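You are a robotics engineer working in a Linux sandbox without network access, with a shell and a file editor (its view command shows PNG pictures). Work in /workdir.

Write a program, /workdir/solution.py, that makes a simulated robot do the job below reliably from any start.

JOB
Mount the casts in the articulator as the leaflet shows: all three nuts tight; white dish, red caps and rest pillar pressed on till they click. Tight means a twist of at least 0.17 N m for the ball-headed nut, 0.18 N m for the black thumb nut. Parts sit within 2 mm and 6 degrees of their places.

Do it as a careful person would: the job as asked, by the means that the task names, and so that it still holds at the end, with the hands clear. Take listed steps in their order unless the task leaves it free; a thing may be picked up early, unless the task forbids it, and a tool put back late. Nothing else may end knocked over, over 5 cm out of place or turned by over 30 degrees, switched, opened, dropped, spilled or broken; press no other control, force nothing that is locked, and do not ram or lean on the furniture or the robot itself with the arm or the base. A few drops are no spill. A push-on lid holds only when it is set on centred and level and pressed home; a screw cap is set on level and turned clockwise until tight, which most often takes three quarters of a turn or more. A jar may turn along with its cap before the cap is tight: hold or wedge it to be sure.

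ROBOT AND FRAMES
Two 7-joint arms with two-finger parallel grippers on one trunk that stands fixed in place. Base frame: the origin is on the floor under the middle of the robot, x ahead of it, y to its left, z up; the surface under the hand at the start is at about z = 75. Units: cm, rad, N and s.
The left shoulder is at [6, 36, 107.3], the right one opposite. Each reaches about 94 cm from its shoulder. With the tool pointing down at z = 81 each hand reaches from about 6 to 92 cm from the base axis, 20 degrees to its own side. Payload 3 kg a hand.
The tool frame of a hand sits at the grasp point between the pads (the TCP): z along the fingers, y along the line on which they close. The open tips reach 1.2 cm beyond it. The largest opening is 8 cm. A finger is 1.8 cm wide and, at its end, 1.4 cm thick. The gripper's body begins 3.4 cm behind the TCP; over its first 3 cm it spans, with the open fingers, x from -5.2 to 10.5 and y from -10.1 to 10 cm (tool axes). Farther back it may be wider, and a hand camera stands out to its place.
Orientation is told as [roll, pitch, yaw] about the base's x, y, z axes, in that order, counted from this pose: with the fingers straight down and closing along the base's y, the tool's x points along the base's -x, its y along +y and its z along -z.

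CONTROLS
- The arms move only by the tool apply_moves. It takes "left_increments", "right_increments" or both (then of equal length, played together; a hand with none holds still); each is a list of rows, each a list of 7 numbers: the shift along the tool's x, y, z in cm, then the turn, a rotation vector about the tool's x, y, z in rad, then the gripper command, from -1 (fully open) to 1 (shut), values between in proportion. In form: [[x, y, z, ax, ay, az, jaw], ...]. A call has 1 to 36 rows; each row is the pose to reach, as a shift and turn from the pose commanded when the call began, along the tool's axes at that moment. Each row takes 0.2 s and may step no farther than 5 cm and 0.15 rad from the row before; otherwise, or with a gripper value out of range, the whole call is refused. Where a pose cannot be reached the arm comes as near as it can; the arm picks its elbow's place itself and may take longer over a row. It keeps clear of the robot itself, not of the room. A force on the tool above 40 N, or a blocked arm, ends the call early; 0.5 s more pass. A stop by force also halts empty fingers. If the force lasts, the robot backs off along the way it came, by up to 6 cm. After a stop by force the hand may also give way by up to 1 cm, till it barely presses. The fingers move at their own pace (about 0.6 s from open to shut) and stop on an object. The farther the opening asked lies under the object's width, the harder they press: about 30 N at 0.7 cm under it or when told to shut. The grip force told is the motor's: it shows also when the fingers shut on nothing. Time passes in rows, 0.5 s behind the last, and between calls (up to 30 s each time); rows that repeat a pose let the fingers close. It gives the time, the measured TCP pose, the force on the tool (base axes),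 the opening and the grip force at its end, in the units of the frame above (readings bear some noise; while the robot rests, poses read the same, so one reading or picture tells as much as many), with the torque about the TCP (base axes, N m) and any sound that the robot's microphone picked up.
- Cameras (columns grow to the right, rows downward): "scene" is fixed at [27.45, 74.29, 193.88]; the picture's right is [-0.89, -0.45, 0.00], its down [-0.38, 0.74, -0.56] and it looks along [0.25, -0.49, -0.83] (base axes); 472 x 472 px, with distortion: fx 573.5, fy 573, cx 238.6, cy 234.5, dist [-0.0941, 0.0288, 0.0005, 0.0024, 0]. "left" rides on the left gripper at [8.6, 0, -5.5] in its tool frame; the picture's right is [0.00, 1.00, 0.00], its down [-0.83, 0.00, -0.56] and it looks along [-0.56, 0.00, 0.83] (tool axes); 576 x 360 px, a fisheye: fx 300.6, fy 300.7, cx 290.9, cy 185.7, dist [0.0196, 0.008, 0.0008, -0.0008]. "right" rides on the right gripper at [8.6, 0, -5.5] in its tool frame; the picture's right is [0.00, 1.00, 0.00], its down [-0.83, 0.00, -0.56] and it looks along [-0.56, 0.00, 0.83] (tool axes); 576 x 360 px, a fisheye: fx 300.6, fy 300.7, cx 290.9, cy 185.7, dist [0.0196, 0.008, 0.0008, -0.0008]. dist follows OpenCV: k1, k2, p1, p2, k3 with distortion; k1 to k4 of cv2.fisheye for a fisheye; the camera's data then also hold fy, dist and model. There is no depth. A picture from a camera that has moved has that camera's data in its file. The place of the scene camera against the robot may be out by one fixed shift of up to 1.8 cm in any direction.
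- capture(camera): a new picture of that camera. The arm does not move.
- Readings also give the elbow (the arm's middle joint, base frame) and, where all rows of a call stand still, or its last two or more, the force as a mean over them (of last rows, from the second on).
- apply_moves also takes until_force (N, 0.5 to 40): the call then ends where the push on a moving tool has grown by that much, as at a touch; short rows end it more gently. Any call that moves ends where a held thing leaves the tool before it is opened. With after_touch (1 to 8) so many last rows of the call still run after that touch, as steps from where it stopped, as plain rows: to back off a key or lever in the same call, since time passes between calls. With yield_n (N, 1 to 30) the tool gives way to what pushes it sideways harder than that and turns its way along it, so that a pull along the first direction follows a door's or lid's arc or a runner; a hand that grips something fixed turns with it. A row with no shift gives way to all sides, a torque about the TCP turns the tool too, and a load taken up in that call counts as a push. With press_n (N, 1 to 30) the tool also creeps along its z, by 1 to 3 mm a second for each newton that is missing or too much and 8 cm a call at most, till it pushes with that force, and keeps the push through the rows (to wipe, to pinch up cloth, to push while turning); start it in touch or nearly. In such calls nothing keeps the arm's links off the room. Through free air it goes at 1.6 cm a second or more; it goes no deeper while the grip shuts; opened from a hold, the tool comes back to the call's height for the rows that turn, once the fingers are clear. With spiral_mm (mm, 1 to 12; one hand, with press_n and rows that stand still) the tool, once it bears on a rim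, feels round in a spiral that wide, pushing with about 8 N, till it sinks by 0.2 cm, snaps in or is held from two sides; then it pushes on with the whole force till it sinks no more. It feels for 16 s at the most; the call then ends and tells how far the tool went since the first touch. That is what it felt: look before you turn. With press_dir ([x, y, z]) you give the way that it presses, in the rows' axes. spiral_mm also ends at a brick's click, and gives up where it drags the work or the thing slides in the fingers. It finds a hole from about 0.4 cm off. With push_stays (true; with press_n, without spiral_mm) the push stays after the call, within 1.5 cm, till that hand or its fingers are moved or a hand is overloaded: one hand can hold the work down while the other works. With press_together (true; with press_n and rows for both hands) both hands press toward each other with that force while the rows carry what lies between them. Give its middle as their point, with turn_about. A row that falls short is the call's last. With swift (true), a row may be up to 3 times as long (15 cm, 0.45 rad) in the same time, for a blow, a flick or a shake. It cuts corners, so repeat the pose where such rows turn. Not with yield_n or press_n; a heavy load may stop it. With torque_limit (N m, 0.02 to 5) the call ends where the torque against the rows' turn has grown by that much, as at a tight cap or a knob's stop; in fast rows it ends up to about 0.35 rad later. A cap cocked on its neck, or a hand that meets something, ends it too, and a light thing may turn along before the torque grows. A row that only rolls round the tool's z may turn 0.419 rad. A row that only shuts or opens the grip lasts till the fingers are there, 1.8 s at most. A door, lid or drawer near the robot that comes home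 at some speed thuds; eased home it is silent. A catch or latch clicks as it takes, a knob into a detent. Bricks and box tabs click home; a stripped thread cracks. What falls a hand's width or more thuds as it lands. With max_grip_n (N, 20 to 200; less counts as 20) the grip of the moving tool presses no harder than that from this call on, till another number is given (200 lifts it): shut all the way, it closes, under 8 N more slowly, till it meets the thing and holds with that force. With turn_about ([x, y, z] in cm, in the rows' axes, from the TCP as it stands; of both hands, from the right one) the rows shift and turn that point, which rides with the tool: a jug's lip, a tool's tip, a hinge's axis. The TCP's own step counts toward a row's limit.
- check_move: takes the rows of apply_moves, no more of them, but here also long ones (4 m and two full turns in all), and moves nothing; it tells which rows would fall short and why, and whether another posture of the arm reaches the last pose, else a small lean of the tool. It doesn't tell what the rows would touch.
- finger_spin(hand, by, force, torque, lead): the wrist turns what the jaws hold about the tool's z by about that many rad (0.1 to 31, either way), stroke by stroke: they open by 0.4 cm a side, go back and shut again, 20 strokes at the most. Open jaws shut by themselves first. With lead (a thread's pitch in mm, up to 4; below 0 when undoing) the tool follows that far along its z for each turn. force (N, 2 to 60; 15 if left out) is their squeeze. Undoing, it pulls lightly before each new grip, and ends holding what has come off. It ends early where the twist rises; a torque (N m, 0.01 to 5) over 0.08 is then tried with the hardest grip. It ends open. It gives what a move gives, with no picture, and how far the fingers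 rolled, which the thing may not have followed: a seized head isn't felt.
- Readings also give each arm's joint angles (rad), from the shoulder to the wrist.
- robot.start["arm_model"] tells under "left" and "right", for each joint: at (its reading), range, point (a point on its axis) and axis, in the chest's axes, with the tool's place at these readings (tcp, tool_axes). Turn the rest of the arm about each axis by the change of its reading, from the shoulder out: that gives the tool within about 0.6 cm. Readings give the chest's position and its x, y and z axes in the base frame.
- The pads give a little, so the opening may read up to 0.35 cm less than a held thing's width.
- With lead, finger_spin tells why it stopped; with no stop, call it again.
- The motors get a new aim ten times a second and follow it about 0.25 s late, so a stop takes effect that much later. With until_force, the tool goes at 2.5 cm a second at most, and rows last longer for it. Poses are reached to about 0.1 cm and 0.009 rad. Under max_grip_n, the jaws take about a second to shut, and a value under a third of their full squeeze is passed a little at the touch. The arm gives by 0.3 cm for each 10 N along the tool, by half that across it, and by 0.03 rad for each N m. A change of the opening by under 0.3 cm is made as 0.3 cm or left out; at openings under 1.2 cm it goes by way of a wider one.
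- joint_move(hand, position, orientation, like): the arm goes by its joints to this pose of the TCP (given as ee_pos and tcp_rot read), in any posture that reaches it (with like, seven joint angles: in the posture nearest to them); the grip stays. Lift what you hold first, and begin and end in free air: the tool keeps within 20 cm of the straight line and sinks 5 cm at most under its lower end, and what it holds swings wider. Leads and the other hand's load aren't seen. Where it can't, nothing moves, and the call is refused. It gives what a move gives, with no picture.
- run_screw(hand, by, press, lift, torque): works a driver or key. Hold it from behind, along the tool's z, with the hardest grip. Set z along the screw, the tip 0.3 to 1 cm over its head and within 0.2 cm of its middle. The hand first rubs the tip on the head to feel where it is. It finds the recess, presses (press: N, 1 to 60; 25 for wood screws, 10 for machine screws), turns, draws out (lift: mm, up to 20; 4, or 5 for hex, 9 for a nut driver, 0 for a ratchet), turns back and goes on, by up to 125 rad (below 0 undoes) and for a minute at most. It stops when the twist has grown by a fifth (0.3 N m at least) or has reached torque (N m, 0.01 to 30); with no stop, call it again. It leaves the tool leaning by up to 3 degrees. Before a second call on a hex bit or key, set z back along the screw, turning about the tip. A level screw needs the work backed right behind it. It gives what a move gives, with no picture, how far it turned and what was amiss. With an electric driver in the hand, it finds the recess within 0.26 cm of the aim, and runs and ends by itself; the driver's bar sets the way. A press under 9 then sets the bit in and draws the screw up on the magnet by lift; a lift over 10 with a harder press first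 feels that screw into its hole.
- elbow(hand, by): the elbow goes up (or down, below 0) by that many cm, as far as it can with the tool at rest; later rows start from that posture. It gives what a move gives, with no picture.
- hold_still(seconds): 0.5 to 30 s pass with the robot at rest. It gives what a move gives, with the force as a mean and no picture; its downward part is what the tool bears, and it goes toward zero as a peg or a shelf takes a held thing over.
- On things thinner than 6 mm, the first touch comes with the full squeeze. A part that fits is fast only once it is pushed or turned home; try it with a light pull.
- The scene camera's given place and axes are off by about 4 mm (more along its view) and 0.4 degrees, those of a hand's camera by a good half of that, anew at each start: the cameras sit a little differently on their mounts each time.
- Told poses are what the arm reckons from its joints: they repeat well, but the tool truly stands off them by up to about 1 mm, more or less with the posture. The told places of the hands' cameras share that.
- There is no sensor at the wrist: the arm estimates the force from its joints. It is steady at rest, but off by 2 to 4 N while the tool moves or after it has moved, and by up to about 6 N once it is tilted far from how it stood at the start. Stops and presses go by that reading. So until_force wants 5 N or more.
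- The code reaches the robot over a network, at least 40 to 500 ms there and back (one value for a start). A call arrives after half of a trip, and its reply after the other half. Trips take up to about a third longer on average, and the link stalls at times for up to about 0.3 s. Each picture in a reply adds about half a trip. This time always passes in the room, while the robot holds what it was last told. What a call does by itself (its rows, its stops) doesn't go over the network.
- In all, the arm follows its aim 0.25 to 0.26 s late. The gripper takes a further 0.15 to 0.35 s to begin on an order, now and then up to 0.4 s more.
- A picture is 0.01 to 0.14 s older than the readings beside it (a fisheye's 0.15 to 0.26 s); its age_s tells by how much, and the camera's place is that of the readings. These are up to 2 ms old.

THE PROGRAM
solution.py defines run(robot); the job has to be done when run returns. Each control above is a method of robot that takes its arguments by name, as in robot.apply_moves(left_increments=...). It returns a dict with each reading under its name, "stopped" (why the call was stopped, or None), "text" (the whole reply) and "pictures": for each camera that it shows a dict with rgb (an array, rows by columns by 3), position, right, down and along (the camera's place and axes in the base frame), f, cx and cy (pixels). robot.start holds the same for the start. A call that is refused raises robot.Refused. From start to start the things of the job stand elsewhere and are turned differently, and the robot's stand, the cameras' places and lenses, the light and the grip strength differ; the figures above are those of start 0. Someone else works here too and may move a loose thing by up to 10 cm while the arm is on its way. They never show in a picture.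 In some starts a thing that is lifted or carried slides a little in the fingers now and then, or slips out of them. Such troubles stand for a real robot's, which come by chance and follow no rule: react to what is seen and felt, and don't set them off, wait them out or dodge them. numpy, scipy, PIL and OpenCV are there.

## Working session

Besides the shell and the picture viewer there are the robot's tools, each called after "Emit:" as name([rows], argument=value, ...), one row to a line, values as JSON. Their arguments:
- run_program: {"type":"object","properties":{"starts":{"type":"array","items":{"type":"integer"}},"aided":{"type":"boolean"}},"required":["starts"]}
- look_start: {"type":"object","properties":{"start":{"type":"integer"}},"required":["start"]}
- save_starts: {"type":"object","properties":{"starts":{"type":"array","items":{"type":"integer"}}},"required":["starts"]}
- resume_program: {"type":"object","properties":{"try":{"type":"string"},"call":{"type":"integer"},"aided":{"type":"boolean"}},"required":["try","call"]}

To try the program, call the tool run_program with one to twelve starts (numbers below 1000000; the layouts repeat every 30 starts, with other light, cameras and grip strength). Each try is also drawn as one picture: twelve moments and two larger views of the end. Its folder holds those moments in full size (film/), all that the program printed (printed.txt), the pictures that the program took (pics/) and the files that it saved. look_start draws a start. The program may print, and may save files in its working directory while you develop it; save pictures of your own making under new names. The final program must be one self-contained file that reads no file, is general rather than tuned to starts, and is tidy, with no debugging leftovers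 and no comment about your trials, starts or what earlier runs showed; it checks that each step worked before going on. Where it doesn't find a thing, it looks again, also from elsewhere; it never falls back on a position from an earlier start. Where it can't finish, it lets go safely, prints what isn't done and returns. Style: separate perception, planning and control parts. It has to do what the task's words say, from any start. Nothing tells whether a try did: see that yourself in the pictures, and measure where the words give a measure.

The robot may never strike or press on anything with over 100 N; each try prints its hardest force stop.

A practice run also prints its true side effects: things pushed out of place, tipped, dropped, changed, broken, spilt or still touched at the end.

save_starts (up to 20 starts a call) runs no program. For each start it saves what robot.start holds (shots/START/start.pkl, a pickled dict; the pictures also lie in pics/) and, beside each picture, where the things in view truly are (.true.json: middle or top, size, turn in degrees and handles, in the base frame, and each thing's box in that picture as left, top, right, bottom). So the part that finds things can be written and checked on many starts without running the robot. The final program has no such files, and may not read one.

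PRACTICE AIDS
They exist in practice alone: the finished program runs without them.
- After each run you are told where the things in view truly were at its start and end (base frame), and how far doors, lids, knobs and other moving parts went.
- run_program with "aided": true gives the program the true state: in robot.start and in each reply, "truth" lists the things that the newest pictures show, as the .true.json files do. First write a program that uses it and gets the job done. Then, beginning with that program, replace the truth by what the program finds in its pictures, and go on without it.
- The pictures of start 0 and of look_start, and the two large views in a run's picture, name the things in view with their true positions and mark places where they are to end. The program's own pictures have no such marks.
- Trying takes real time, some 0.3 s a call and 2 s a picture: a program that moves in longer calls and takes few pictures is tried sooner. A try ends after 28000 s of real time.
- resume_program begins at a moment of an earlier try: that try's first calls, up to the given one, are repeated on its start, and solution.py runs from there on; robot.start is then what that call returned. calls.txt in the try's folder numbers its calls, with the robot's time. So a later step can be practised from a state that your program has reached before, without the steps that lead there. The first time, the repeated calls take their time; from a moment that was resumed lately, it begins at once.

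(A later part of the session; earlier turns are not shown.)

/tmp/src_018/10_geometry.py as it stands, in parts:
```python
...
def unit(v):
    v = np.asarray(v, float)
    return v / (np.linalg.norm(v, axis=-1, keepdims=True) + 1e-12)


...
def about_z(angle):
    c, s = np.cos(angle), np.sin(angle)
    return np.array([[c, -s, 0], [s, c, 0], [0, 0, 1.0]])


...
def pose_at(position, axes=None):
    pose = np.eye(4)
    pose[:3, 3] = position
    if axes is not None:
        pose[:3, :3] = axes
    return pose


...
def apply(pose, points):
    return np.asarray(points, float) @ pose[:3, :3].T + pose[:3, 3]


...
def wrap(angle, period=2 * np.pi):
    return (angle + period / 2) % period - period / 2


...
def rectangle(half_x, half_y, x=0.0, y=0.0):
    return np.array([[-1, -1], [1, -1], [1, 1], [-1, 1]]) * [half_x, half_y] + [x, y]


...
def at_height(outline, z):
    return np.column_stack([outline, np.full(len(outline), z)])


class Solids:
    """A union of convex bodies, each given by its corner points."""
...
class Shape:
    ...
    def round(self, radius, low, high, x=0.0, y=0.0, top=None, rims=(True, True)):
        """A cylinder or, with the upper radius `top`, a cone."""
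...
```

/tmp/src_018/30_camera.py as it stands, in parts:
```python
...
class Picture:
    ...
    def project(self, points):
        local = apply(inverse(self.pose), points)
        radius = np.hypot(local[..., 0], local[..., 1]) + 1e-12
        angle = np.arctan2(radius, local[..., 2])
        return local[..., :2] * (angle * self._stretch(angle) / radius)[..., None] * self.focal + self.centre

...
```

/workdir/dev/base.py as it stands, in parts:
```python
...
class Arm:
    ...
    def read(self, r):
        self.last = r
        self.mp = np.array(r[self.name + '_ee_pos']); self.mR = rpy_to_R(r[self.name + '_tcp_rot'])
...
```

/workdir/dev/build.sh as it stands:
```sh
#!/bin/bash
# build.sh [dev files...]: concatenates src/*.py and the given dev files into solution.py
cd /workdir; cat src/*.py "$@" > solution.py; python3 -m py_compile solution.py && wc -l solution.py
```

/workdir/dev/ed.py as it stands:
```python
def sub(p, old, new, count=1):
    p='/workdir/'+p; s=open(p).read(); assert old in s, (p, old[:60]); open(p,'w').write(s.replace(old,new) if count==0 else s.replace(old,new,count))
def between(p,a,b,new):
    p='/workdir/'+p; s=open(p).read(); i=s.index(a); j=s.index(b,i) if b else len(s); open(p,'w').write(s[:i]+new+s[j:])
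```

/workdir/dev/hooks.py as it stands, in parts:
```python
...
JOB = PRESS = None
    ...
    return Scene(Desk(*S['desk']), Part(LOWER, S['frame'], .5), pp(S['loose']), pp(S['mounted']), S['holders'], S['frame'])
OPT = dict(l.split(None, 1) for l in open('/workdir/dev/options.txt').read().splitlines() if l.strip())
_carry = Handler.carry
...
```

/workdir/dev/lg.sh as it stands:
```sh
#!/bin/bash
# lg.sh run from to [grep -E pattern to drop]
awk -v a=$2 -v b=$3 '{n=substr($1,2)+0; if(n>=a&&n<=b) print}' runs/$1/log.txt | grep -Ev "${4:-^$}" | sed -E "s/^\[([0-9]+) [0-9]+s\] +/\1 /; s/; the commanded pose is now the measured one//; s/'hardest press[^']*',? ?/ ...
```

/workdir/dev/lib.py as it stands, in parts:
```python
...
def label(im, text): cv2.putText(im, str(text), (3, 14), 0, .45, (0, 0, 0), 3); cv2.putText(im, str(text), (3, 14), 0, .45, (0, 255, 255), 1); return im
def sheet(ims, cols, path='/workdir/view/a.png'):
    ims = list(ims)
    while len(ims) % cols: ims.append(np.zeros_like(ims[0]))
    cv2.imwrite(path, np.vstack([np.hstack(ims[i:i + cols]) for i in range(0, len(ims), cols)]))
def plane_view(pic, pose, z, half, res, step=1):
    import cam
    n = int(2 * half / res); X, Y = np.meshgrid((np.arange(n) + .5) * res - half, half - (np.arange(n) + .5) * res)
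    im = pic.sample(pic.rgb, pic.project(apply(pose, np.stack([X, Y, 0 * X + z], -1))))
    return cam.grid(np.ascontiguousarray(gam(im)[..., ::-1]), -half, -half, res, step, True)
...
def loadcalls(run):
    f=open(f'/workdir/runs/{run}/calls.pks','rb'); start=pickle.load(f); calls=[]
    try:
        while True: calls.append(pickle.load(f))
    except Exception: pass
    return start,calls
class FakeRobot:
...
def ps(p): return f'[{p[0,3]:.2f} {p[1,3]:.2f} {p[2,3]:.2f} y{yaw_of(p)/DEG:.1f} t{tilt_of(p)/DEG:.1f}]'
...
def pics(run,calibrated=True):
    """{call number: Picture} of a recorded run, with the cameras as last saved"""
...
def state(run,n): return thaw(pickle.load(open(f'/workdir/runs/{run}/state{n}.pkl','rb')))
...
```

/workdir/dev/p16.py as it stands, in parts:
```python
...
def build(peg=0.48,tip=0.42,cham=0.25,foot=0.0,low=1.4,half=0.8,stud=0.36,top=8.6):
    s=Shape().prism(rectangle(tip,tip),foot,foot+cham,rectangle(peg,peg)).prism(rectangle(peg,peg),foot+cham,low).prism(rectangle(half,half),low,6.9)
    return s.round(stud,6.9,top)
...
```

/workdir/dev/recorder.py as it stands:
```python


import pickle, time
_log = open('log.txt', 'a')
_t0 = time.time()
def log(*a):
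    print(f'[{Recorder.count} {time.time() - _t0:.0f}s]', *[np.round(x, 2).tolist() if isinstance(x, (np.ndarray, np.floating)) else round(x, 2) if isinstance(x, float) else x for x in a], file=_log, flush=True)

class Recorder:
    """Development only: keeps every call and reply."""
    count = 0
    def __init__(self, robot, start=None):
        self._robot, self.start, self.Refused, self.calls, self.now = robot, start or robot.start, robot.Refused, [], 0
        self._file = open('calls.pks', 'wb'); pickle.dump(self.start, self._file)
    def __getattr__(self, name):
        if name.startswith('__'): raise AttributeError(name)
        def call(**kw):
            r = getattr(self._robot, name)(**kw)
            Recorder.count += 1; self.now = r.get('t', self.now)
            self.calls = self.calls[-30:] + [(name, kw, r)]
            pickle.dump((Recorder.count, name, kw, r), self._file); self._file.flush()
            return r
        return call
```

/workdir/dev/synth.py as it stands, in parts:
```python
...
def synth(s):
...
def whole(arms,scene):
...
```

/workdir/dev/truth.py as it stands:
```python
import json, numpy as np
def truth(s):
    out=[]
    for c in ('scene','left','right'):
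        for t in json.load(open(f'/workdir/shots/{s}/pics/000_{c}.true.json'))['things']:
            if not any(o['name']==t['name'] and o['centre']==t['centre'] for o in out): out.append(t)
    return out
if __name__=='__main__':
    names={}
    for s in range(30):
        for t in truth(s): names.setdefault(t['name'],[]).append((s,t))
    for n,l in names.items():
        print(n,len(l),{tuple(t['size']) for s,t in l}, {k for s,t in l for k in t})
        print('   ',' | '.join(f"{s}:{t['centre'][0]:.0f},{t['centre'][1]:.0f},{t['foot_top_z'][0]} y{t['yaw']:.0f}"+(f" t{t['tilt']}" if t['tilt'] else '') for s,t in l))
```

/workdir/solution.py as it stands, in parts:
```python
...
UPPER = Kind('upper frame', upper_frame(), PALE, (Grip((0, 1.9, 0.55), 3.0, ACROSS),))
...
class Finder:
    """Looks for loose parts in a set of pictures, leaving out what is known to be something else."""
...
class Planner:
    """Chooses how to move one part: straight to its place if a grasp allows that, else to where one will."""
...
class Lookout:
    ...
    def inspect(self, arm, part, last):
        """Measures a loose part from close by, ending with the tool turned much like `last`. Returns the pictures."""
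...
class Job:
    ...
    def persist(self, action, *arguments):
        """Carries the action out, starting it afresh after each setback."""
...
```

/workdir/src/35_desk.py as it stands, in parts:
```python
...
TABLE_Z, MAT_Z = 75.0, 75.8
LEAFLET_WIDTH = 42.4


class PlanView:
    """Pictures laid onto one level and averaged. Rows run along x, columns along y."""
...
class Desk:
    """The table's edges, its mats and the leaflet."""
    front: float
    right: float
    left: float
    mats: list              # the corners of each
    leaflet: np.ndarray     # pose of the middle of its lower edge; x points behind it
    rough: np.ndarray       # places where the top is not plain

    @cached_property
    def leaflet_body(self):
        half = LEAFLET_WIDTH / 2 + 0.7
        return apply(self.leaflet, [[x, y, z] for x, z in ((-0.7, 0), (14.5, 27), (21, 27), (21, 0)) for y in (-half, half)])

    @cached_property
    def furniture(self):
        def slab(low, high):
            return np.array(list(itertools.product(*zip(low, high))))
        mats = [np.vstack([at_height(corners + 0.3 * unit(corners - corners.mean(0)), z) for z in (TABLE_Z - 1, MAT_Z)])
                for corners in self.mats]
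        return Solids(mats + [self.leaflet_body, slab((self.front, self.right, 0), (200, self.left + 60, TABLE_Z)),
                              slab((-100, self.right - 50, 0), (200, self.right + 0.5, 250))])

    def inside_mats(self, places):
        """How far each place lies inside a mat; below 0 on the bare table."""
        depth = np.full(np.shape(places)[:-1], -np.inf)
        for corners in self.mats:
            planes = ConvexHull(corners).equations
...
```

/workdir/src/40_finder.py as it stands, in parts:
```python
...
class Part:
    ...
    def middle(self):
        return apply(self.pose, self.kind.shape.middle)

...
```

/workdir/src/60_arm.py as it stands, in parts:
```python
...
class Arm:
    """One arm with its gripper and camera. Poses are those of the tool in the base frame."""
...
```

```bash
cd /workdir; W=190 dev/lg.sh 020_start14 281 325 'hover|frame 0|plan none|calibrated|  seat|joint_move|lower False' | head -24; echo; W=190 dev/lg.sh 020_start14 187 212 'hover|frame 0|plan none|calibrated|  seat|joint_move|lower False' | head -14;  echo; W=190 dev/lg.sh 020_start14 412 440 'hover|frame 0|plan none|calibrated|  seat|joint_move|lower False' | head -14; echo; W=190 dev/lg.sh 020_start17 594 680 'hover|frame 0|plan none|calibrated|  seat|joint_move|lower False' | head -24
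```

```text
281 mounted 0.65 n145 g0.1 [-4.58 5.59 9.41 y75 t0.4] meant [-4.57 5.59 9.38 y75 t0] [([-4.49,5.69,10.78],124,0)]
281 == 5 ball-headed nut t 616.0
281 plan 0.0s right direct open 4.26 at [0,0,1.35] lean 3.82 0.11 yaw 132.5 -174.33
285 find ball-headed nut 1.3s 0.34 [78.79 -21.01 75.99 y-130.2 t0] mid [78.79,-21.01,77.42] 0.16 [([78.8,-21.1,77.2],-81,0)]
285 plan 0.0s right direct open 4.26 at [0,0,1.35] lean 0.02 0.11 yaw 64.79 -174.33
287 recheck 0.34 [78.79,-21.03,77.32] [78.79 -21.03 75.88 y-131 t0]
290 lower True [0.08,-0.05,0.64] [0.1,-0,0.1]  [0.3,-0.3,2.9]
291 !! SETBACK Setback('the fingers met something over the ball-headed nut')
291 plan 0.0s right direct open 4.26 at [0,0,1.35] lean 0.05 0.11 yaw 94.05 -174.33
295 find ball-headed nut 1.1s 0.44 [78.73 -20.95 75.80 y-89.8 t0] mid [78.73,-20.95,77.24] 0.13 [([78.8,-21.1,77.2],-81,0)]
295 plan 0.0s right direct open 4.26 at [0,0,1.35] lean 0.02 0.11 yaw -29.83 -174.33
297 recheck 0.44 [78.75,-20.98,77.3] [78.75 -20.98 75.87 y-84.7 t0]
300 lower True [-0.02,0.05,0.65] [-0,0.1,0.1]  [1.4,-1.3,1.1]
301 !! SETBACK Setback('the fingers met something over the ball-headed nut')
301 plan 0.1s right direct open 4.26 at [0,0,1.35] lean 0.01 0.11 yaw 95.34 -174.33
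305 find ball-headed nut 1.2s 0.46 [78.75 -20.93 75.80 y-89.7 t0] mid [78.75,-20.93,77.23] 0.08 [([78.8,-21.1,77.2],-81,0)]
305 plan 0.1s right direct open 4.26 at [0,0,1.35] lean 0.03 0.11 yaw 45.35 -174.33
307 recheck 0.46 [78.79,-20.97,77.29] [78.79 -20.97 75.85 y-89.6 t0]
310 lower True [0.02,-0.02,0.69] [0.3,0,0.2]  [-0.2,-0.3,2.9]
311 !! SETBACK Setback('the fingers met something over the ball-headed nut')
311 plan 0.0s right direct open 4.26 at [0,0,1.35] lean 0.04 0.11 yaw 0.44 -174.33
315 find ball-headed nut 0.8s 0.45 [78.79 -21.01 75.81 y-93.6 t0] mid [78.79,-21.01,77.24] 0.06 [([78.8,-21.1,77.2],-81,0)]
315 plan 0.0s right direct open 4.26 at [0,0,1.35] lean 0.01 0.11 yaw 11.37 -174.33
317 recheck 0.45 [78.8,-21,77.23] [78.80 -21.00 75.80 y-98.9 t0]

187 INJECTED drop brace [74.64 15.11 79.71 y-56.6 t179.8]
187 !! SETBACK Setback('the brace has slipped out of the fingers')
194 find brace 1.2s 0.57 [74.05 14.62 75.80 y-79.1 t0] mid [74.05,14.62,76.19] 0.74 [([74.2,14.6,76.2],-79,0)]
198 find brace 1.4s 0.59 [74.05 14.63 75.84 y-79.1 t1.8] mid [74.06,14.63,76.23] 0.04 [([74.2,14.6,76.2],-79,0)]
198 shove 0.6s ('left','[76.85 17.43 77.30 y0 t180]','[73.60 14.17 77.30 y0 t180]')
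202 lower True [0.01,-0.01,0.5] [0.2,0.2,0.3]  [-2.6,-0.5,2.5]
203 !! SETBACK Setback('the hands had no room to move the brace')
207 find brace 1.1s 0.61 [74.10 14.67 75.79 y-79.2 t0.1] mid [74.1,14.67,76.18] 0.08 [([74.2,14.6,76.2],-79,0)]
211 find brace 1.1s 0.60 [74.17 14.67 75.85 y-79.2 t0.1] mid [74.17,14.67,76.24] 0.08 [([74.2,14.6,76.2],-79,0)]
211 plan 0.0s left direct open 3.8 at [0,0,1.32] lean 0.08 0.02 yaw -79.22 -99.08

412 INJECTED drop wax bite [52.94 12.32 79.53 y-111 t171.3]
412 !! SETBACK Setback('the wax bite has slipped out of the fingers')
420 find wax bite 1.4s 0.70 [54.34 11.44 75.36 y56.3 t8.8] mid [54.32,11.37,75.91] 0.46 [([54.3,11.3,75.9],56,9)]
424 find wax bite 1.6s 0.71 [54.34 11.43 75.38 y56.2 t9.1] mid [54.31,11.35,75.92] 0.02 [([54.3,11.3,75.9],56,9)]
424 shove 3.0s None
424 !! SETBACK Setback('the hands had no room to move the wax bite')
428 find wax bite 1.4s 0.70 [54.35 11.42 75.37 y56.5 t8.9] mid [54.33,11.35,75.91] 0.02 [([54.3,11.3,75.9],56,9)]
432 find wax bite 1.5s 0.71 [54.32 11.44 75.37 y56.2 t8.9] mid [54.3,11.37,75.91] 0.03 [([54.3,11.3,75.9],56,9)]
432 shove 3.5s None
432 !! SETBACK Setback('the hands had no room to move the wax bite')
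436 find wax bite 1.4s 0.71 [54.33 11.40 75.38 y56 t9.3] mid [54.32,11.32,75.93] 0.06 [([54.3,11.3,75.9],56,9)]
436 plan 0.0s left direct open 6.5 at [-0,1.02,1.58] lean 8.14 7.54 yaw 145.48 -9.19
438 recheck 0.71 [54.33,11.35,75.94] [54.34 11.43 75.40 y55.9 t9.4]

594 mounted 0.75 n113 g-0.3 [4.59 5.57 12.28 y-0 t1.4] meant [4.61 5.61 12.33 y0 t0] [([4.65,5.69,13.09],-5,0)]
594 == 16 rest pillar t 1606.1
594 plan 0.2s right stop [70.82 -29.38 75.89 y30 t7.5]->[70.95 -29.60 75.80 y30 t0] open 3.18 at [0,1.05,2.93] lean 30.01 52.5 yaw 109.59 120.0
598 find rest pillar 1.1s 0.48 [77.49 -20.87 76.57 y-164.5 t90] mid [78,-22.74,76.57] 0.52 []
598 plan 0.1s right stop [70.82 -29.38 75.89 y30 t7.5]->[70.95 -29.60 75.80 y30 t0] open 3.18 at [0,1.05,2.93] lean 30.03 52.5 yaw 105.23 120.0
603 recheck 0.48 [78.01,-22.73,76.53] [77.52 -20.85 76.53 y14.4 t90]
606 lower True [0.11,-0,0.54] [-0.1,0.1,0.1]  [1.3,-0.1,1.6]
607 !! SETBACK Setback('the fingers met something over the rest pillar')
607 plan 0.1s right stop [70.82 -29.38 75.89 y30 t7.5]->[70.95 -29.60 75.80 y30 t0] open 3.18 at [0,1.05,2.93] lean 29.99 52.5 yaw 104.43 120.0
611 find rest pillar 0.9s 0.54 [77.48 -20.85 76.53 y-165.1 t90] mid [77.98,-22.72,76.53] 0.02 []
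611 plan 0.1s right stop [70.82 -29.38 75.89 y30 t7.5]->[70.95 -29.60 75.80 y30 t0] open 3.18 at [0,1.05,2.93] lean 29.99 52.5 yaw 104.9 120.0
613 recheck 0.54 [78,-22.71,76.53] [77.51 -20.84 76.53 y14.6 t89.9]
616 lower True [0.07,0.03,0.55] [0.2,0,-0.1]  [0.6,1,0.6]
617 !! SETBACK Setback('the fingers met something over the rest pillar')
617 plan 0.3s right stop [70.95 -27.66 76.53 y0 t90]->[70.95 -27.66 76.53 y0 t90] open 3.18 at [0,0.8,2.9] lean 0.13 0 yaw 104.56 90.0
621 find rest pillar 1.0s 0.56 [77.48 -20.86 76.53 y-167.8 t89.9] mid [77.97,-22.73,76.53] 0.03 []
621 plan 0.3s right stop [70.95 -27.66 76.53 y0 t90]->[70.95 -27.66 76.53 y0 t90] open 3.18 at [0,0.8,2.9] lean 0.06 0 yaw 104.7 90.0
623 recheck 0.56 [77.98,-22.73,76.53] [77.48 -20.85 76.53 y14.7 t89.9]
629 picked 1.36 30.5 hold-plan [-0.02,0.01,0.47] [-0.2,-0,-0.2]
631 lower True [0.02,0.05,1.28] [0.1,-0,-0.3] [27.49 9.28 1.60 y90.2 t90.2] [0.1,0.2,2.1]
633 plan 0.1s right stop [70.95 -29.85 75.89 y-180 t7.5]->[70.95 -29.60 75.80 y-180 t0] open 3.18 at [0,1,3.2] lean 45 37.5 yaw -90 90.0
640 find rest pillar 1.0s 0.47 [71.03 -27.52 76.53 y179 t90] mid [70.99,-29.46,76.53] 0.15 []
640 plan 0.1s right stop [70.95 -29.85 75.89 y-180 t7.5]->[70.95 -29.60 75.80 y-180 t0] open 3.18 at [0,1,3.2] lean 44.96 37.5 yaw -91.14 90.0
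642 recheck 0.47 [71.01,-29.45,76.53] [71.04 -27.51 76.53 y-0.9 t90]
```

```bash
cd /workdir/dev; cat > t26.py <<'E'
from lib import *
ims=[]
def mat_pose(m):
    e=m[1]-m[0]; yaw=wrap(np.arctan2(e[1],e[0]),np.pi/2); return pose_at([*m.mean(0),0],about_z(yaw))
for run,n in(('020_start14',0),('020_start17',0),('020_start9',0),('020_start16',0)):
    P=pics(run); d=state(run,0).desk; R=min(d.mats,key=lambda m:m[:,1].mean()); M=mat_pose(R); ks=sorted(P)
    pp=[P[k] for k in ks if k>(560 if run!='020_start9' and run!='020_start16' else 430)]
    c=apply(M,[7,0,76.6]); 
    def sc(p):
        uv=p.project(c); return np.linalg.norm((c-p.eye)*[2,2,.3])+1000*(not(120<uv[0]<456 and 90<uv[1]<300))
    p=min(list(P.values())[:12]+pp,key=sc); im=plane_view(p,M,76.6,16,.06,2); ims.append(label(im,f'{run} {p.call} {ps(M)}'))
sheet(ims,2)
E
python3 t26.py
```

```text
(no output)
```

View /workdir/view/a.png

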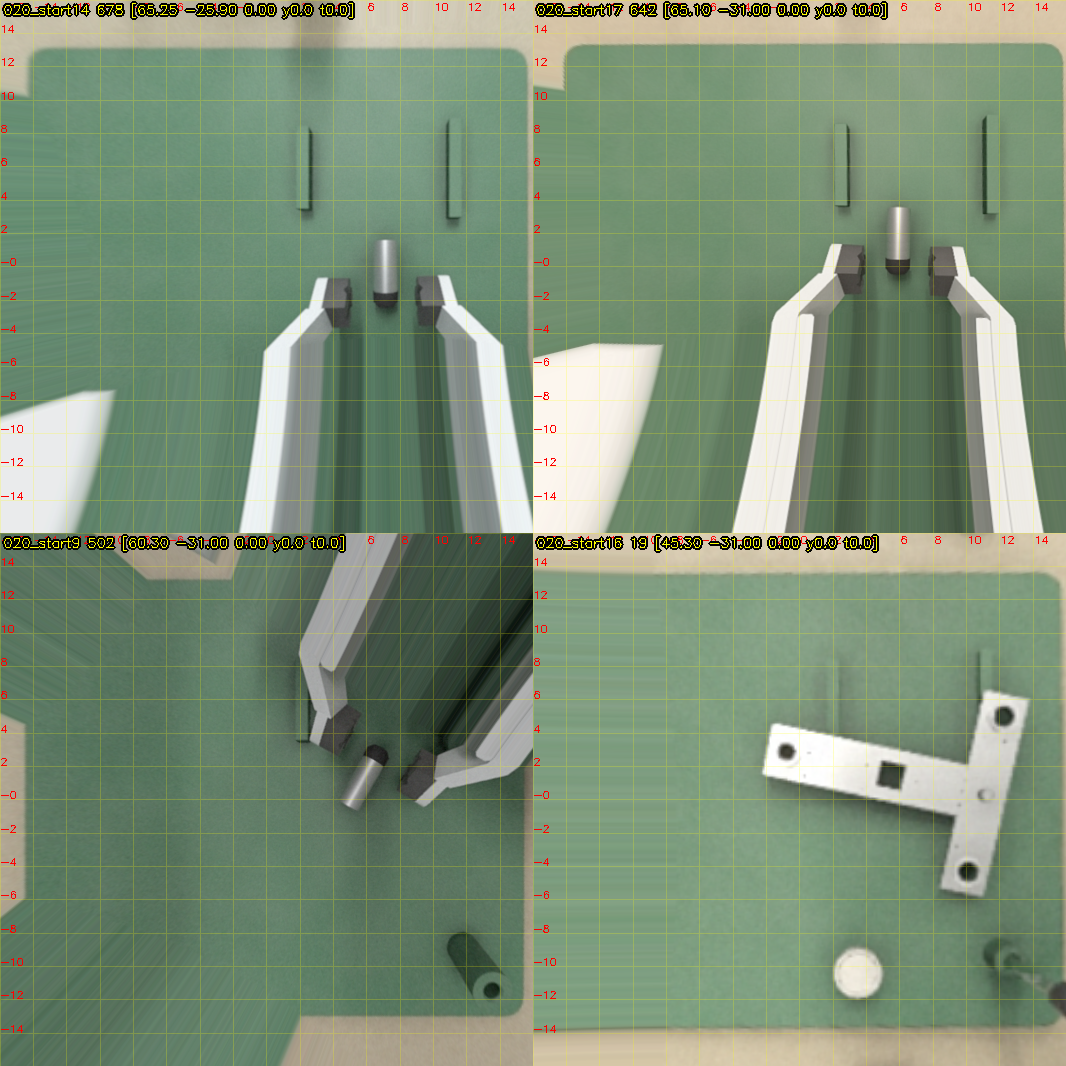

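```bash
cd /workdir/dev; cat > t26.py <<'E'
from lib import *
ims=[]
def mat_pose(m):
    e=m[1]-m[0]; yaw=wrap(np.arctan2(e[1],e[0]),np.pi/2); return pose_at([*m.mean(0),0],about_z(yaw))
for run,side,at in(('020_start14',1,(12,-5)),('020_start17',1,(12,-5)),('020_start9',1,(12,-5)),('019_start6',1,(12,-5)),('019_start6',-1,(7,6)),('020_start11',-1,(7,6))):
    P=pics(run); d=state(run,0).desk; R=max(d.mats,key=lambda m:side*m[:,1].mean()); M=mat_pose(R); ks=sorted(P)
    pp=list(P.values()); c=apply(M,[*at,76.6]); print(run,side,np.linalg.norm(R[1]-R[0]).round(1),np.linalg.norm(R[2]-R[1]).round(1),ps(M))
    def sc(p):
        uv=p.project(c); return np.linalg.norm((c-p.eye)*[2,2,.3])+1000*(not(120<uv[0]<456 and 120<uv[1]<300))+20*(p.call<190 and side>0)
    p=min(pp,key=sc); im=plane_view(p,M@pose_at([*at,0]),76.6,8,.04,1); ims.append(label(im,f'{run} {p.call} {at}'))
sheet(ims,3)
E
python3 t26.py
```

```text
020_start14 1 32.2 28.1 [65.59 27.04 0.00 y-3.4 t0.0]
020_start17 1 28.0 32.1 [64.49 21.59 0.00 y0.8 t0.0]
020_start9 1 32.1 27.9 [58.50 23.30 0.00 y0.0 t0.0]
019_start6 1 28.2 32.2 [68.12 37.66 0.00 y2.4 t0.0]
019_start6 -1 32.1 28.2 [70.59 -17.87 0.00 y-4.2 t0.0]
020_start11 -1 32.2 28.2 [54.98 -30.37 0.00 y-3.7 t0.0]
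```

View /workdir/view/a.png

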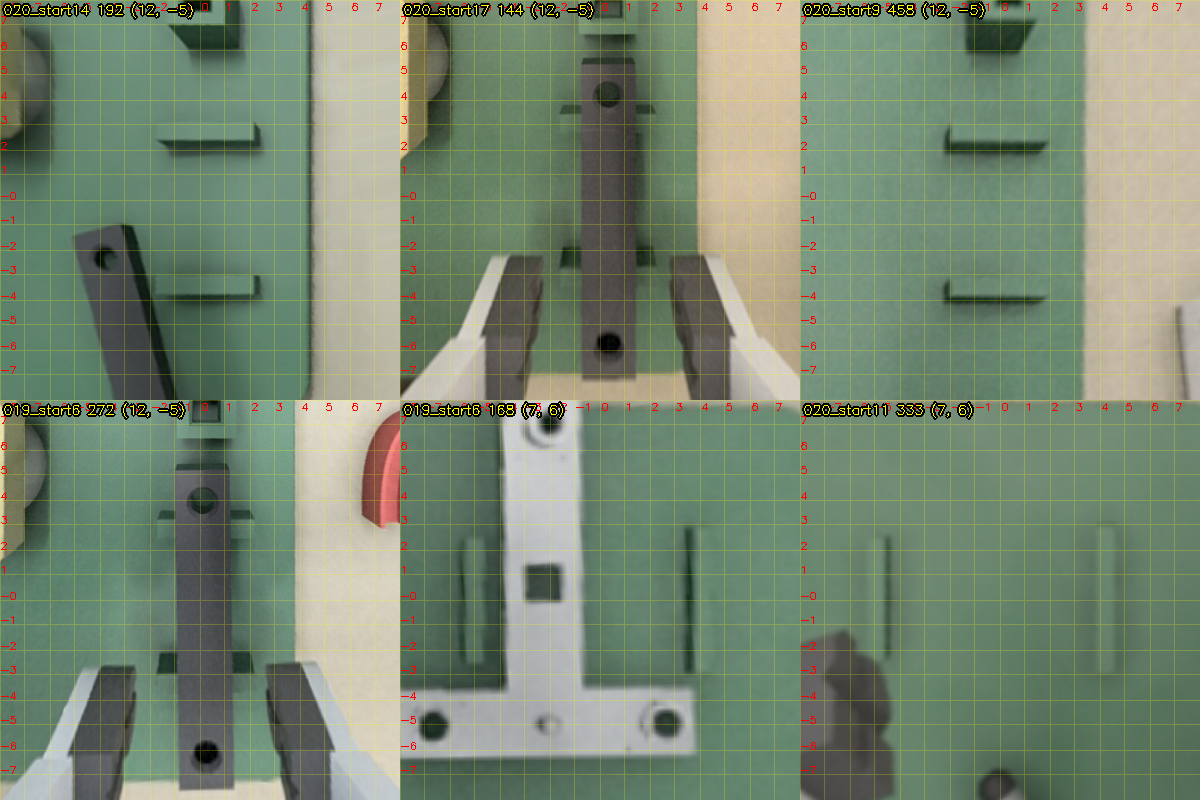

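```bash
cd /workdir/dev; python3 - <<'E'
from ed import *
sub('src/35_desk.py','''LEAFLET_WIDTH = 42.4
''','''LEAFLET_WIDTH = 42.4
LEFT_RAILS = [rectangle(1.95, 0.55, 12.0, y) for y in (-2.3, -8.4)]     # low rests for flat parts, from their mat's middle
RIGHT_RAILS = [rectangle(0.55, 2.65, 2.0, 6.0), rectangle(0.55, 3.15, 11.1, 6.0)]
''')
sub('src/35_desk.py','''    @cached_property
    def furniture(self):''','''    @cached_property
    def rails(self):
        outlines = []
        for corners in self.mats:
            middle, (dx, dy) = corners.mean(0), corners[1] - corners[0]
            axes = about_z(wrap(np.arctan2(dy, dx), np.pi / 2))[:2, :2]
            outlines += [middle + rail @ axes.T for rail in (LEFT_RAILS if middle[1] > 0 else RIGHT_RAILS)]
        return outlines

    @cached_property
    def furniture(self):''')
sub('src/35_desk.py','''        mats = [np.vstack([at_height(corners + 0.3 * unit(corners - corners.mean(0)), z) for z in (TABLE_Z - 1, MAT_Z)])
                for corners in self.mats]
        return Solids(mats + [self.leaflet_body, slab((self.front, self.right, 0), (200, self.left + 60, TABLE_Z)),
                              slab((-100, self.right - 50, 0), (200, self.right + 0.5, 250))])''','''        layers = [(corners + 0.3 * unit(corners - corners.mean(0)), MAT_Z) for corners in self.mats]
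        layers += [(outline, MAT_Z + 0.8) for outline in self.rails]
        return Solids([np.vstack([at_height(outline, z) for z in (TABLE_Z - 1, top)]) for outline, top in layers]
                      + [self.leaflet_body, slab((self.front, self.right, 0), (200, self.left + 60, TABLE_Z)),
                         slab((-100, self.right - 50, 0), (200, self.right + 0.5, 250))])''')
E
cat > t27.py <<'E'
from synth import *
import t10
for run in sys.argv[1:]:
    st,_=loadcalls(run); arms=[Arm(FakeRobot(st),h) for h in('left','right')]; scene=state(run,0)
    print(run,'\n    '.join(whole(arms,scene)),flush=True)
E
export OMP_NUM_THREADS=1 OPENBLAS_NUM_THREADS=1; R=($(ls ../runs | grep '^01[789]\|^020')); (python3 t27.py ${R[@]:0:10} > /tmp/a.txt 2>&1 &  python3 t27.py ${R[@]:10} > /tmp/b.txt 2>&1; wait); grep -h '^[0-9]\|NO\|shove\|clear\|Err\|upper\|wax\|plat\|cast' /tmp/a.txt /tmp/b.txt | cut -c1-170
```

```text
017_start1 rest pill [27, -35]: r 35/23 z2.4 t90@51,-38 | r 45/-38 z3.2 t0@51,-40 | r 0/0 z3.2 2s
017_start22 rest pill [66, -34]: r 21/0 z2.9 t90@50,-31 | r 45/-38 z3.2 t0@52,-28 | r 0/0 z3.2 1s
017_start24 ball-head [32, -34]: r 15/15 z1.6 t0@48,-36 | r 0/0 z1.4 0s
017_start35 rest pill [41, -38]: r -30/52 z2.2 t0@52,-29 | r 0/-0 z3.2 0s
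018_start42 ball-head [36, -18]: l -17/8 z0.5 t90@48,-11 | l 45/-30 z1.2 t0@47,-12 | r 0/0 z1.4 5s
018_start45 ball-head [46, -24]: r -2/22 z0.3 t90@57,-37 | r 45/-30 z1.2 t0@57,-39 | r 0/-0 z1.4 5s
018_start60 red cap [87, -30]: r 24/45 z1.5 t0@76,-24 | r 0/0 z1.5 1s
018_start65 rest pill [42, -38]: r -30/52 z2.9 t0@51,-28 | r 0/0 z3.2 1s
019_start2 rest pill [58, -26]: r 45/-38 z3.2 t0@58,-21 | r 0/0 z3.2 0s
019_start4 blue cast [93, 47]: l -32/-30 z3.9 t0@63,34 | l 0/0 z2.4 0s
019_start6 wax bite [90, 39]: l 22/22 z1.6 t0@64,30 | l -0/0 z1.4 0s
    upper fra [76, -11]: r -6/-6 z1.6 t1@62,-41 | r -1/0 z1.4 0s
019_start7 wax bite [92, 42]: l 38/38 z1.8 t0@64,28 | l 0/0 z1.4 0s
020_start10 rest pill [63, -42]: r -0/0 z2.9 t90@58,-23 | r 45/-38 z3.2 t0@60,-23 | r 0/0 z3.2 1s
020_start11 rest pill [62, -34]: r 3/0 z2.9 t90@53,-23 | r 45/-38 z3.2 t0@52,-21 | r 0/0 z3.2 1s
020_start13 ball-head [80, -26]: r 15/15 z1.6 t0@65,-23 | r 0/0 z1.4 1s
    blue plat [94, 39]: l 38/30 z1.4 t0@77,52 | l -15/-15 z1.6 3s
020_start14 ball-head [84, -5]: r -27/-23 z1.6 t0@71,-19 | r 0/-0 z1.4 0s
020_start16 rest pill [50, -49]: r 45/-38 z3.2 t0@66,-30 | r 0/0 z3.2 0s
020_start17 ball-head [48, -25]: r -2/15 z1.7 t0@53,-31 | r 0/-0 z1.4 0s
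020_start8 ball-head [94, -37]: r 37/38 z1.8 t0@59,-37 | r 0/-0 z1.4 0s
020_start9 rest pill [75, -21]: r -7/-8 z2.1 t90@66,-32 | r 45/-38 z3.2 t0@66,-30 | r 0/0 z3.2 1s
```

```bash
cd /workdir; python3 - <<'E'
import re
s=open('dev/hooks.py').read()
s=s.replace("open('/workdir/dev/options.txt').read()","OPTIONS")
open('dev/hooks.py','w').write(s)
open('dev/build.sh','w').write('''#!/bin/bash
# build.sh [dev files...]: concatenates src/*.py and the given dev files into solution.py
cd /workdir; cat src/*.py > solution.py
if [ $# -gt 0 ]; then python3 -c "print('OPTIONS =', repr(open('dev/options.txt').read()))" >> solution.py; cat "$@" >> solution.py; fi
python3 -m py_compile solution.py && wc -l solution.py
''')
E
cat > dev/options.txt <<'E'
stop 0
exec [JOB.persist(JOB.move_aside, p) or JOB.lookout.inspect(JOB.arms[int(p.middle[1]<0)], p, JOB.arms[int(p.middle[1]<0)].pose) for p in list(JOB.scene.loose) if p.middle[0] > 88 or (p.kind is UPPER and abs(p.middle[0]-76)<1.5)]
E
dev/build.sh dev/recorder.py dev/hooks.py
```

```text
2956 solution.py
```

Emit:
run_program(starts=[6,7,8,13], aided=true)

```text
start 6: the program ran to its end; ended at 232 s after 113 calls; force stops 0; side effects: none; picture: runs/021_start6/film.png
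truly, at the start (base frame, cm): lower articulator frame middle [74.1, 5.5, 76.5], turned -90.0 degrees; square post middle [79.9, 47.4, 80.2], turned -88.0 degrees; square post middle [80.2, 40.9, 80.2], turned -88.0 degrees; cross brace middle [80.5, 32.9, 77.0], turned -88.0 degrees; blue mounting plate middle [55.4, 29.3, 76.6], turned -166.0 degrees; yellow mounted cast middle [70.6, 38.0, 77.6], turned -88.0 degrees; red wax bite middle [90.6, 38.8, 75.5], turned -173.0 degrees; blue mounted cast middle [58.1, 11.1, 77.1], turned -2.0 degrees; orange mounting plate middle [73.3, 16.7, 76.4], turned 172.0 degrees; upper articulator frame middle [75.9, -11.2, 76.8], turned 176.0 degrees; incisal pin middle [82.0, -28.0, 82.1], turned -94.0 degrees; ball-headed nut middle [56.7, -9.3, 77.2], turned -97.0 degrees; ball-headed nut middle [57.4, -38.0, 76.4], turned -164.0 degrees; black thumb nut middle [72.5, -40.6, 75.6], turned -20.0 degrees; white incisal dish middle [54.3, -17.5, 76.3], turned -92.0 degrees; red joint cap middle [55.9, -27.0, 76.5], turned -67.0 degrees
truly, at the end (base frame, cm): lower articulator frame middle [61.2, 5.0, 76.5], turned -90.0 degrees; square post middle [79.9, 47.4, 80.2], turned -88.0 degrees; square post middle [80.2, 40.9, 80.2], turned -88.0 degrees; cross brace middle [80.5, 32.9, 77.0], turned -88.0 degrees; blue mounting plate middle [55.4, 29.3, 76.6], turned -166.0 degrees; yellow mounted cast middle [70.6, 38.0, 77.6], turned -88.0 degrees; red wax bite middle [58.7, 41.8, 76.3], turned -91.0 degrees; blue mounted cast middle [73.4, -25.7, 77.9], turned -90.0 degrees; orange mounting plate middle [73.3, 16.7, 76.4], turned 172.0 degrees; upper articulator frame middle [76.6, -13.9, 77.3], turned 27.0 degrees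; incisal pin middle [82.0, -28.0, 82.1], turned -94.0 degrees; ball-headed nut middle [56.7, -9.3, 77.2], turned -97.0 degrees; ball-headed nut middle [57.4, -38.0, 76.4], turned -164.0 degrees; black thumb nut middle [72.5, -40.6, 75.6], turned -20.0 degrees; white incisal dish middle [54.3, -17.5, 76.3], turned -92.0 degrees; red joint cap middle [55.9, -27.0, 76.5], turned -67.0 degrees
The casts are mounted.

start 7: the program ran to its end; ended at 429 s after 137 calls; force stops 0; side effects: none; picture: runs/021_start7/film.png
truly, at the start (base frame, cm): lower articulator frame middle [74.4, 10.1, 76.5], turned -99.0 degrees; square post middle [81.9, 44.5, 80.2], turned -89.0 degrees; square post middle [82.0, 38.0, 80.2], turned -89.0 degrees; cross brace middle [82.0, 30.0, 77.0], turned -89.0 degrees; blue mounting plate middle [73.7, 53.2, 75.8], turned -120.0 degrees; yellow mounted cast middle [72.2, 35.4, 77.6], turned -89.0 degrees; red wax bite middle [92.0, 42.0, 75.5], turned -51.0 degrees; blue mounted cast middle [56.6, 47.8, 77.9], turned 143.0 degrees; orange mounting plate middle [61.3, 0.5, 76.4], turned 7.0 degrees; upper articulator frame middle [71.9, -13.9, 77.8], turned 7.0 degrees; incisal pin middle [82.5, -30.5, 82.1], turned -90.0 degrees; ball-headed nut middle [62.5, -18.8, 77.2], turned 105.0 degrees; ball-headed nut middle [52.1, -15.8, 76.4], turned -58.0 degrees; black thumb nut middle [58.1, 8.2, 75.6], turned 105.0 degrees; white incisal dish middle [84.5, -37.1, 75.7], turned -48.0 degrees; red joint cap middle [56.2, -29.1, 76.5], turned -171.0 degrees
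truly, at the end (base frame, cm): lower articulator frame middle [64.8, 1.9, 76.5], turned -90.0 degrees; square post middle [81.9, 44.5, 80.2], turned -89.0 degrees; square post middle [82.0, 38.0, 80.2], turned -89.0 degrees; cross brace middle [82.0, 30.0, 77.0], turned -89.0 degrees; blue mounting plate middle [73.7, 53.2, 75.8], turned -120.0 degrees; yellow mounted cast middle [72.2, 35.4, 77.6], turned -89.0 degrees; red wax bite middle [92.0, 42.0, 75.5], turned -51.0 degrees; blue mounted cast middle [56.6, 47.8, 77.9], turned 143.0 degrees; orange mounting plate middle [65.5, -40.7, 76.4], turned -29.0 degrees; upper articulator frame middle [71.9, -13.9, 77.8], turned 7.0 degrees; incisal pin middle [82.5, -30.5, 82.1], turned -90.0 degrees; ball-headed nut middle [62.5, -18.8, 77.2], turned 105.0 degrees; ball-headed nut middle [52.1, -15.8, 76.4], turned -58.0 degrees; black thumb nut middle [58.1, 8.2, 75.6], turned 105.0 degrees; white incisal dish middle [84.5, -37.1, 75.7], turned -48.0 degrees; red joint cap middle [56.2, -29.1, 76.5], turned -171.0 degrees
Trying again: the hands had no room to move the wax bite.
Trying again: the hands had no room to move the wax bite.
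Trying again: the hands had no room to move the wax bite.
Trying again: the hands had no room to move the wax bite.
Trying again: the hands had no room to move the wax bite.
Trying again: the hands had no room to move the wax bite.
Trying again: the hands had no room to move the wax bite.
Trying again: the hands had no room to move the wax bite.
Stopped: the hands had no room to move the wax bite. Not done: white dish, post, post, brace, ball-headed nut, ball-headed nut, blue plate, yellow cast, wax bite, blue cast, orange plate, upper frame, pin, thumb nut, red cap, red cap, rest pillar.

start 8: the program ran to its end; ended at 194 s after 86 calls; force stops 0; side effects: none; picture: runs/021_start8/film.png
truly, at the start (base frame, cm): lower articulator frame middle [70.4, -1.8, 76.5], turned -82.0 degrees; square post middle [77.5, 33.0, 80.2], turned -90.0 degrees; square post middle [77.5, 26.5, 80.2], turned -90.0 degrees; cross brace middle [77.5, 18.5, 77.0], turned -90.0 degrees; blue mounting plate middle [49.5, 10.6, 76.5], turned -60.0 degrees; yellow mounted cast middle [67.7, 24.0, 77.6], turned -90.0 degrees; red wax bite middle [66.3, 45.2, 75.5], turned -56.0 degrees; blue mounted cast middle [56.3, 37.1, 77.9], turned -38.0 degrees; orange mounting plate middle [50.7, -3.6, 76.4], turned 34.0 degrees; upper articulator frame middle [67.7, -20.3, 77.3], turned 154.0 degrees; incisal pin middle [77.5, -40.5, 82.1], turned -90.0 degrees; ball-headed nut middle [65.1, -36.1, 77.2], turned 29.0 degrees; ball-headed nut middle [93.9, -37.1, 76.4], turned 100.0 degrees; black thumb nut middle [79.9, -31.3, 76.4], turned 165.0 degrees; white incisal dish middle [65.1, -42.1, 76.5], turned -160.0 degrees; red joint cap middle [51.9, -19.0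, 76.5], turned 38.0 degrees
truly, at the end (base frame, cm): lower articulator frame middle [63.0, 0.0, 76.5], turned -82.0 degrees; square post middle [77.5, 33.0, 80.2], turned -90.0 degrees; square post middle [77.5, 26.5, 80.2], turned -90.0 degrees; cross brace middle [77.5, 18.5, 77.0], turned -90.0 degrees; blue mounting plate middle [49.5, 10.6, 76.5], turned -60.0 degrees; yellow mounted cast middle [67.7, 24.0, 77.6], turned -90.0 degrees; red wax bite middle [66.3, 45.2, 75.5], turned -56.0 degrees; blue mounted cast middle [56.3, 37.1, 77.9], turned -38.0 degrees; orange mounting plate middle [50.7, -3.6, 76.4], turned 34.0 degrees; upper articulator frame middle [68.2, -20.7, 77.3], turned 154.0 degrees; incisal pin middle [78.3, -41.0, 82.1], turned -86.0 degrees; ball-headed nut middle [65.7, -36.5, 77.2], turned 29.0 degrees; ball-headed nut middle [54.8, -36.9, 77.2], turned 28.0 degrees; black thumb nut middle [80.5, -31.6, 76.4], turned 165.0 degrees; white incisal dish middle [65.7, -42.5, 76.5], turned -160.0 degrees; red joint cap middle [52.4, -19.6, 76.5], turned 39.0 degrees
Trying again: the fingers met something over the ball-headed nut.
The casts are mounted.

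start 13: the program ran to its end; ended at 305 s after 146 calls; force stops 0; side effects: none; picture: runs/021_start13/film.png
truly, at the start (base frame, cm): lower articulator frame middle [69.9, 7.4, 76.5], turned -98.0 degrees; square post middle [76.8, 42.0, 80.2], turned -92.0 degrees; square post middle [76.6, 35.5, 80.2], turned -92.0 degrees; cross brace middle [76.3, 27.5, 77.0], turned -92.0 degrees; blue mounting plate middle [94.0, 39.4, 75.8], turned -89.0 degrees; yellow mounted cast middle [66.8, 33.4, 77.6], turned -92.0 degrees; red wax bite middle [66.1, 50.4, 75.9], turned 107.0 degrees; blue mounted cast middle [49.9, 43.8, 77.9], turned 99.0 degrees; orange mounting plate middle [64.1, 22.1, 77.2], turned -177.0 degrees; upper articulator frame middle [73.0, -10.6, 77.4], turned 69.0 degrees; incisal pin middle [77.5, -30.5, 82.1], turned -90.0 degrees; ball-headed nut middle [67.1, -41.7, 76.4], turned -29.0 degrees; ball-headed nut middle [79.9, -26.4, 77.2], turned -1.0 degrees; black thumb nut middle [51.0, -27.5, 76.5], turned 116.0 degrees; white incisal dish middle [86.9, -31.7, 75.7], turned -160.0 degrees; red joint cap middle [60.5, -33.7, 76.5], turned 103.0 degrees
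truly, at the end (base frame, cm): lower articulator frame middle [59.1, 4.1, 76.5], turned -98.0 degrees; square post middle [76.8, 42.0, 80.2], turned -92.0 degrees; square post middle [76.6, 35.5, 80.2], turned -93.0 degrees; cross brace middle [76.2, 27.5, 77.0], turned -91.0 degrees; blue mounting plate middle [94.0, 39.4, 75.8], turned -89.0 degrees; yellow mounted cast middle [66.7, 33.4, 77.6], turned -92.0 degrees; red wax bite middle [66.1, 50.2, 75.9], turned 108.0 degrees; blue mounted cast middle [50.3, 43.9, 77.9], turned 99.0 degrees; orange mounting plate middle [64.5, 22.6, 77.2], turned -177.0 degrees; upper articulator frame middle [73.0, -10.6, 77.4], turned 69.0 degrees; incisal pin middle [77.5, -30.5, 82.1], turned -90.0 degrees; ball-headed nut middle [67.1, -41.7, 76.4], turned -29.0 degrees; ball-headed nut middle [79.9, -26.4, 77.2], turned -1.0 degrees; black thumb nut middle [51.0, -27.5, 76.5], turned 116.0 degrees; white incisal dish middle [86.9, -31.7, 75.7], turned -160.0 degrees; red joint cap middle [60.5, -33.7, 76.5], turned 103.0 degrees
Trying again: the fingers met something over the blue plate.
Trying again: the fingers met something over the blue plate.
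Trying again: the fingers met something over the blue plate.
Trying again: the fingers met something over the blue plate.
Trying again: the fingers met something over the blue plate.
Trying again: the fingers met something over the blue plate.
Trying again: the fingers met something over the blue plate.
Trying again: the fingers met something over the blue plate.
Stopped: the fingers met something over the blue plate. Not done: white dish, post, post, brace, ball-headed nut, ball-headed nut, blue plate, yellow cast, wax bite, blue cast, orange plate, upper frame, pin, thumb nut, red cap, red cap, rest pillar.
```

```bash
cd /workdir; ls; ls dev; wc -l src/*; cat dev/options.txt
```

```text
__pycache__
dev
pics
runs
shots
solution.py
src
start0
view
base.py
build.sh
cam.py
drops.py
ed.py
err_left.pkl
errs.pkl
hooks.py
ikfit.py
leaf.py
lg.sh
lib.py
meas1.py
meas2.py
meas3.py
meas4.py
meas5.py
mont.py
options.txt
p1.py
p10.py
p11.py
p12.py
p13.py
p14.py
p15.py
p16.py
p17.py
p18.py
p19.py
p2.py
p20.py
p3.py
p4.py
p5.py
p6.py
p7.py
p8.py
p9.py
recorder.py
sm.py
synth.py
t1.py
t10.py
t11.py
t12.py
t13.py
t14.py
t15.py
t16.py
t17.py
t18.py
t19.py
t2.py
t20.py
t21.py
t22.py
t23.py
t24.py
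t25.py
t26.py
t27.py
t3.py
t4.py
t5.py
t6.py
t7.py
t8.py
t9.py
truth.py
x_back.py
x_phys.py
x_survey.py
    15 src/00_head.py
   285 src/10_geometry.py
   270 src/20_parts.py
   276 src/30_camera.py
   167 src/35_desk.py
   374 src/40_finder.py
   231 src/50_kinematics.py
   374 src/55_plan.py
   175 src/60_arm.py
   159 src/70_lookout.py
   291 src/80_handler.py
   197 src/90_job.py
  2814 total
stop 0
exec [JOB.persist(JOB.move_aside, p) or JOB.lookout.inspect(JOB.arms[int(p.middle[1]<0)], p, JOB.arms[int(p.middle[1]<0)].pose) for p in list(JOB.scene.loose) if p.middle[0] > 88 or (p.kind is UPPER and abs(p.middle[0]-76)<1.5)]
```

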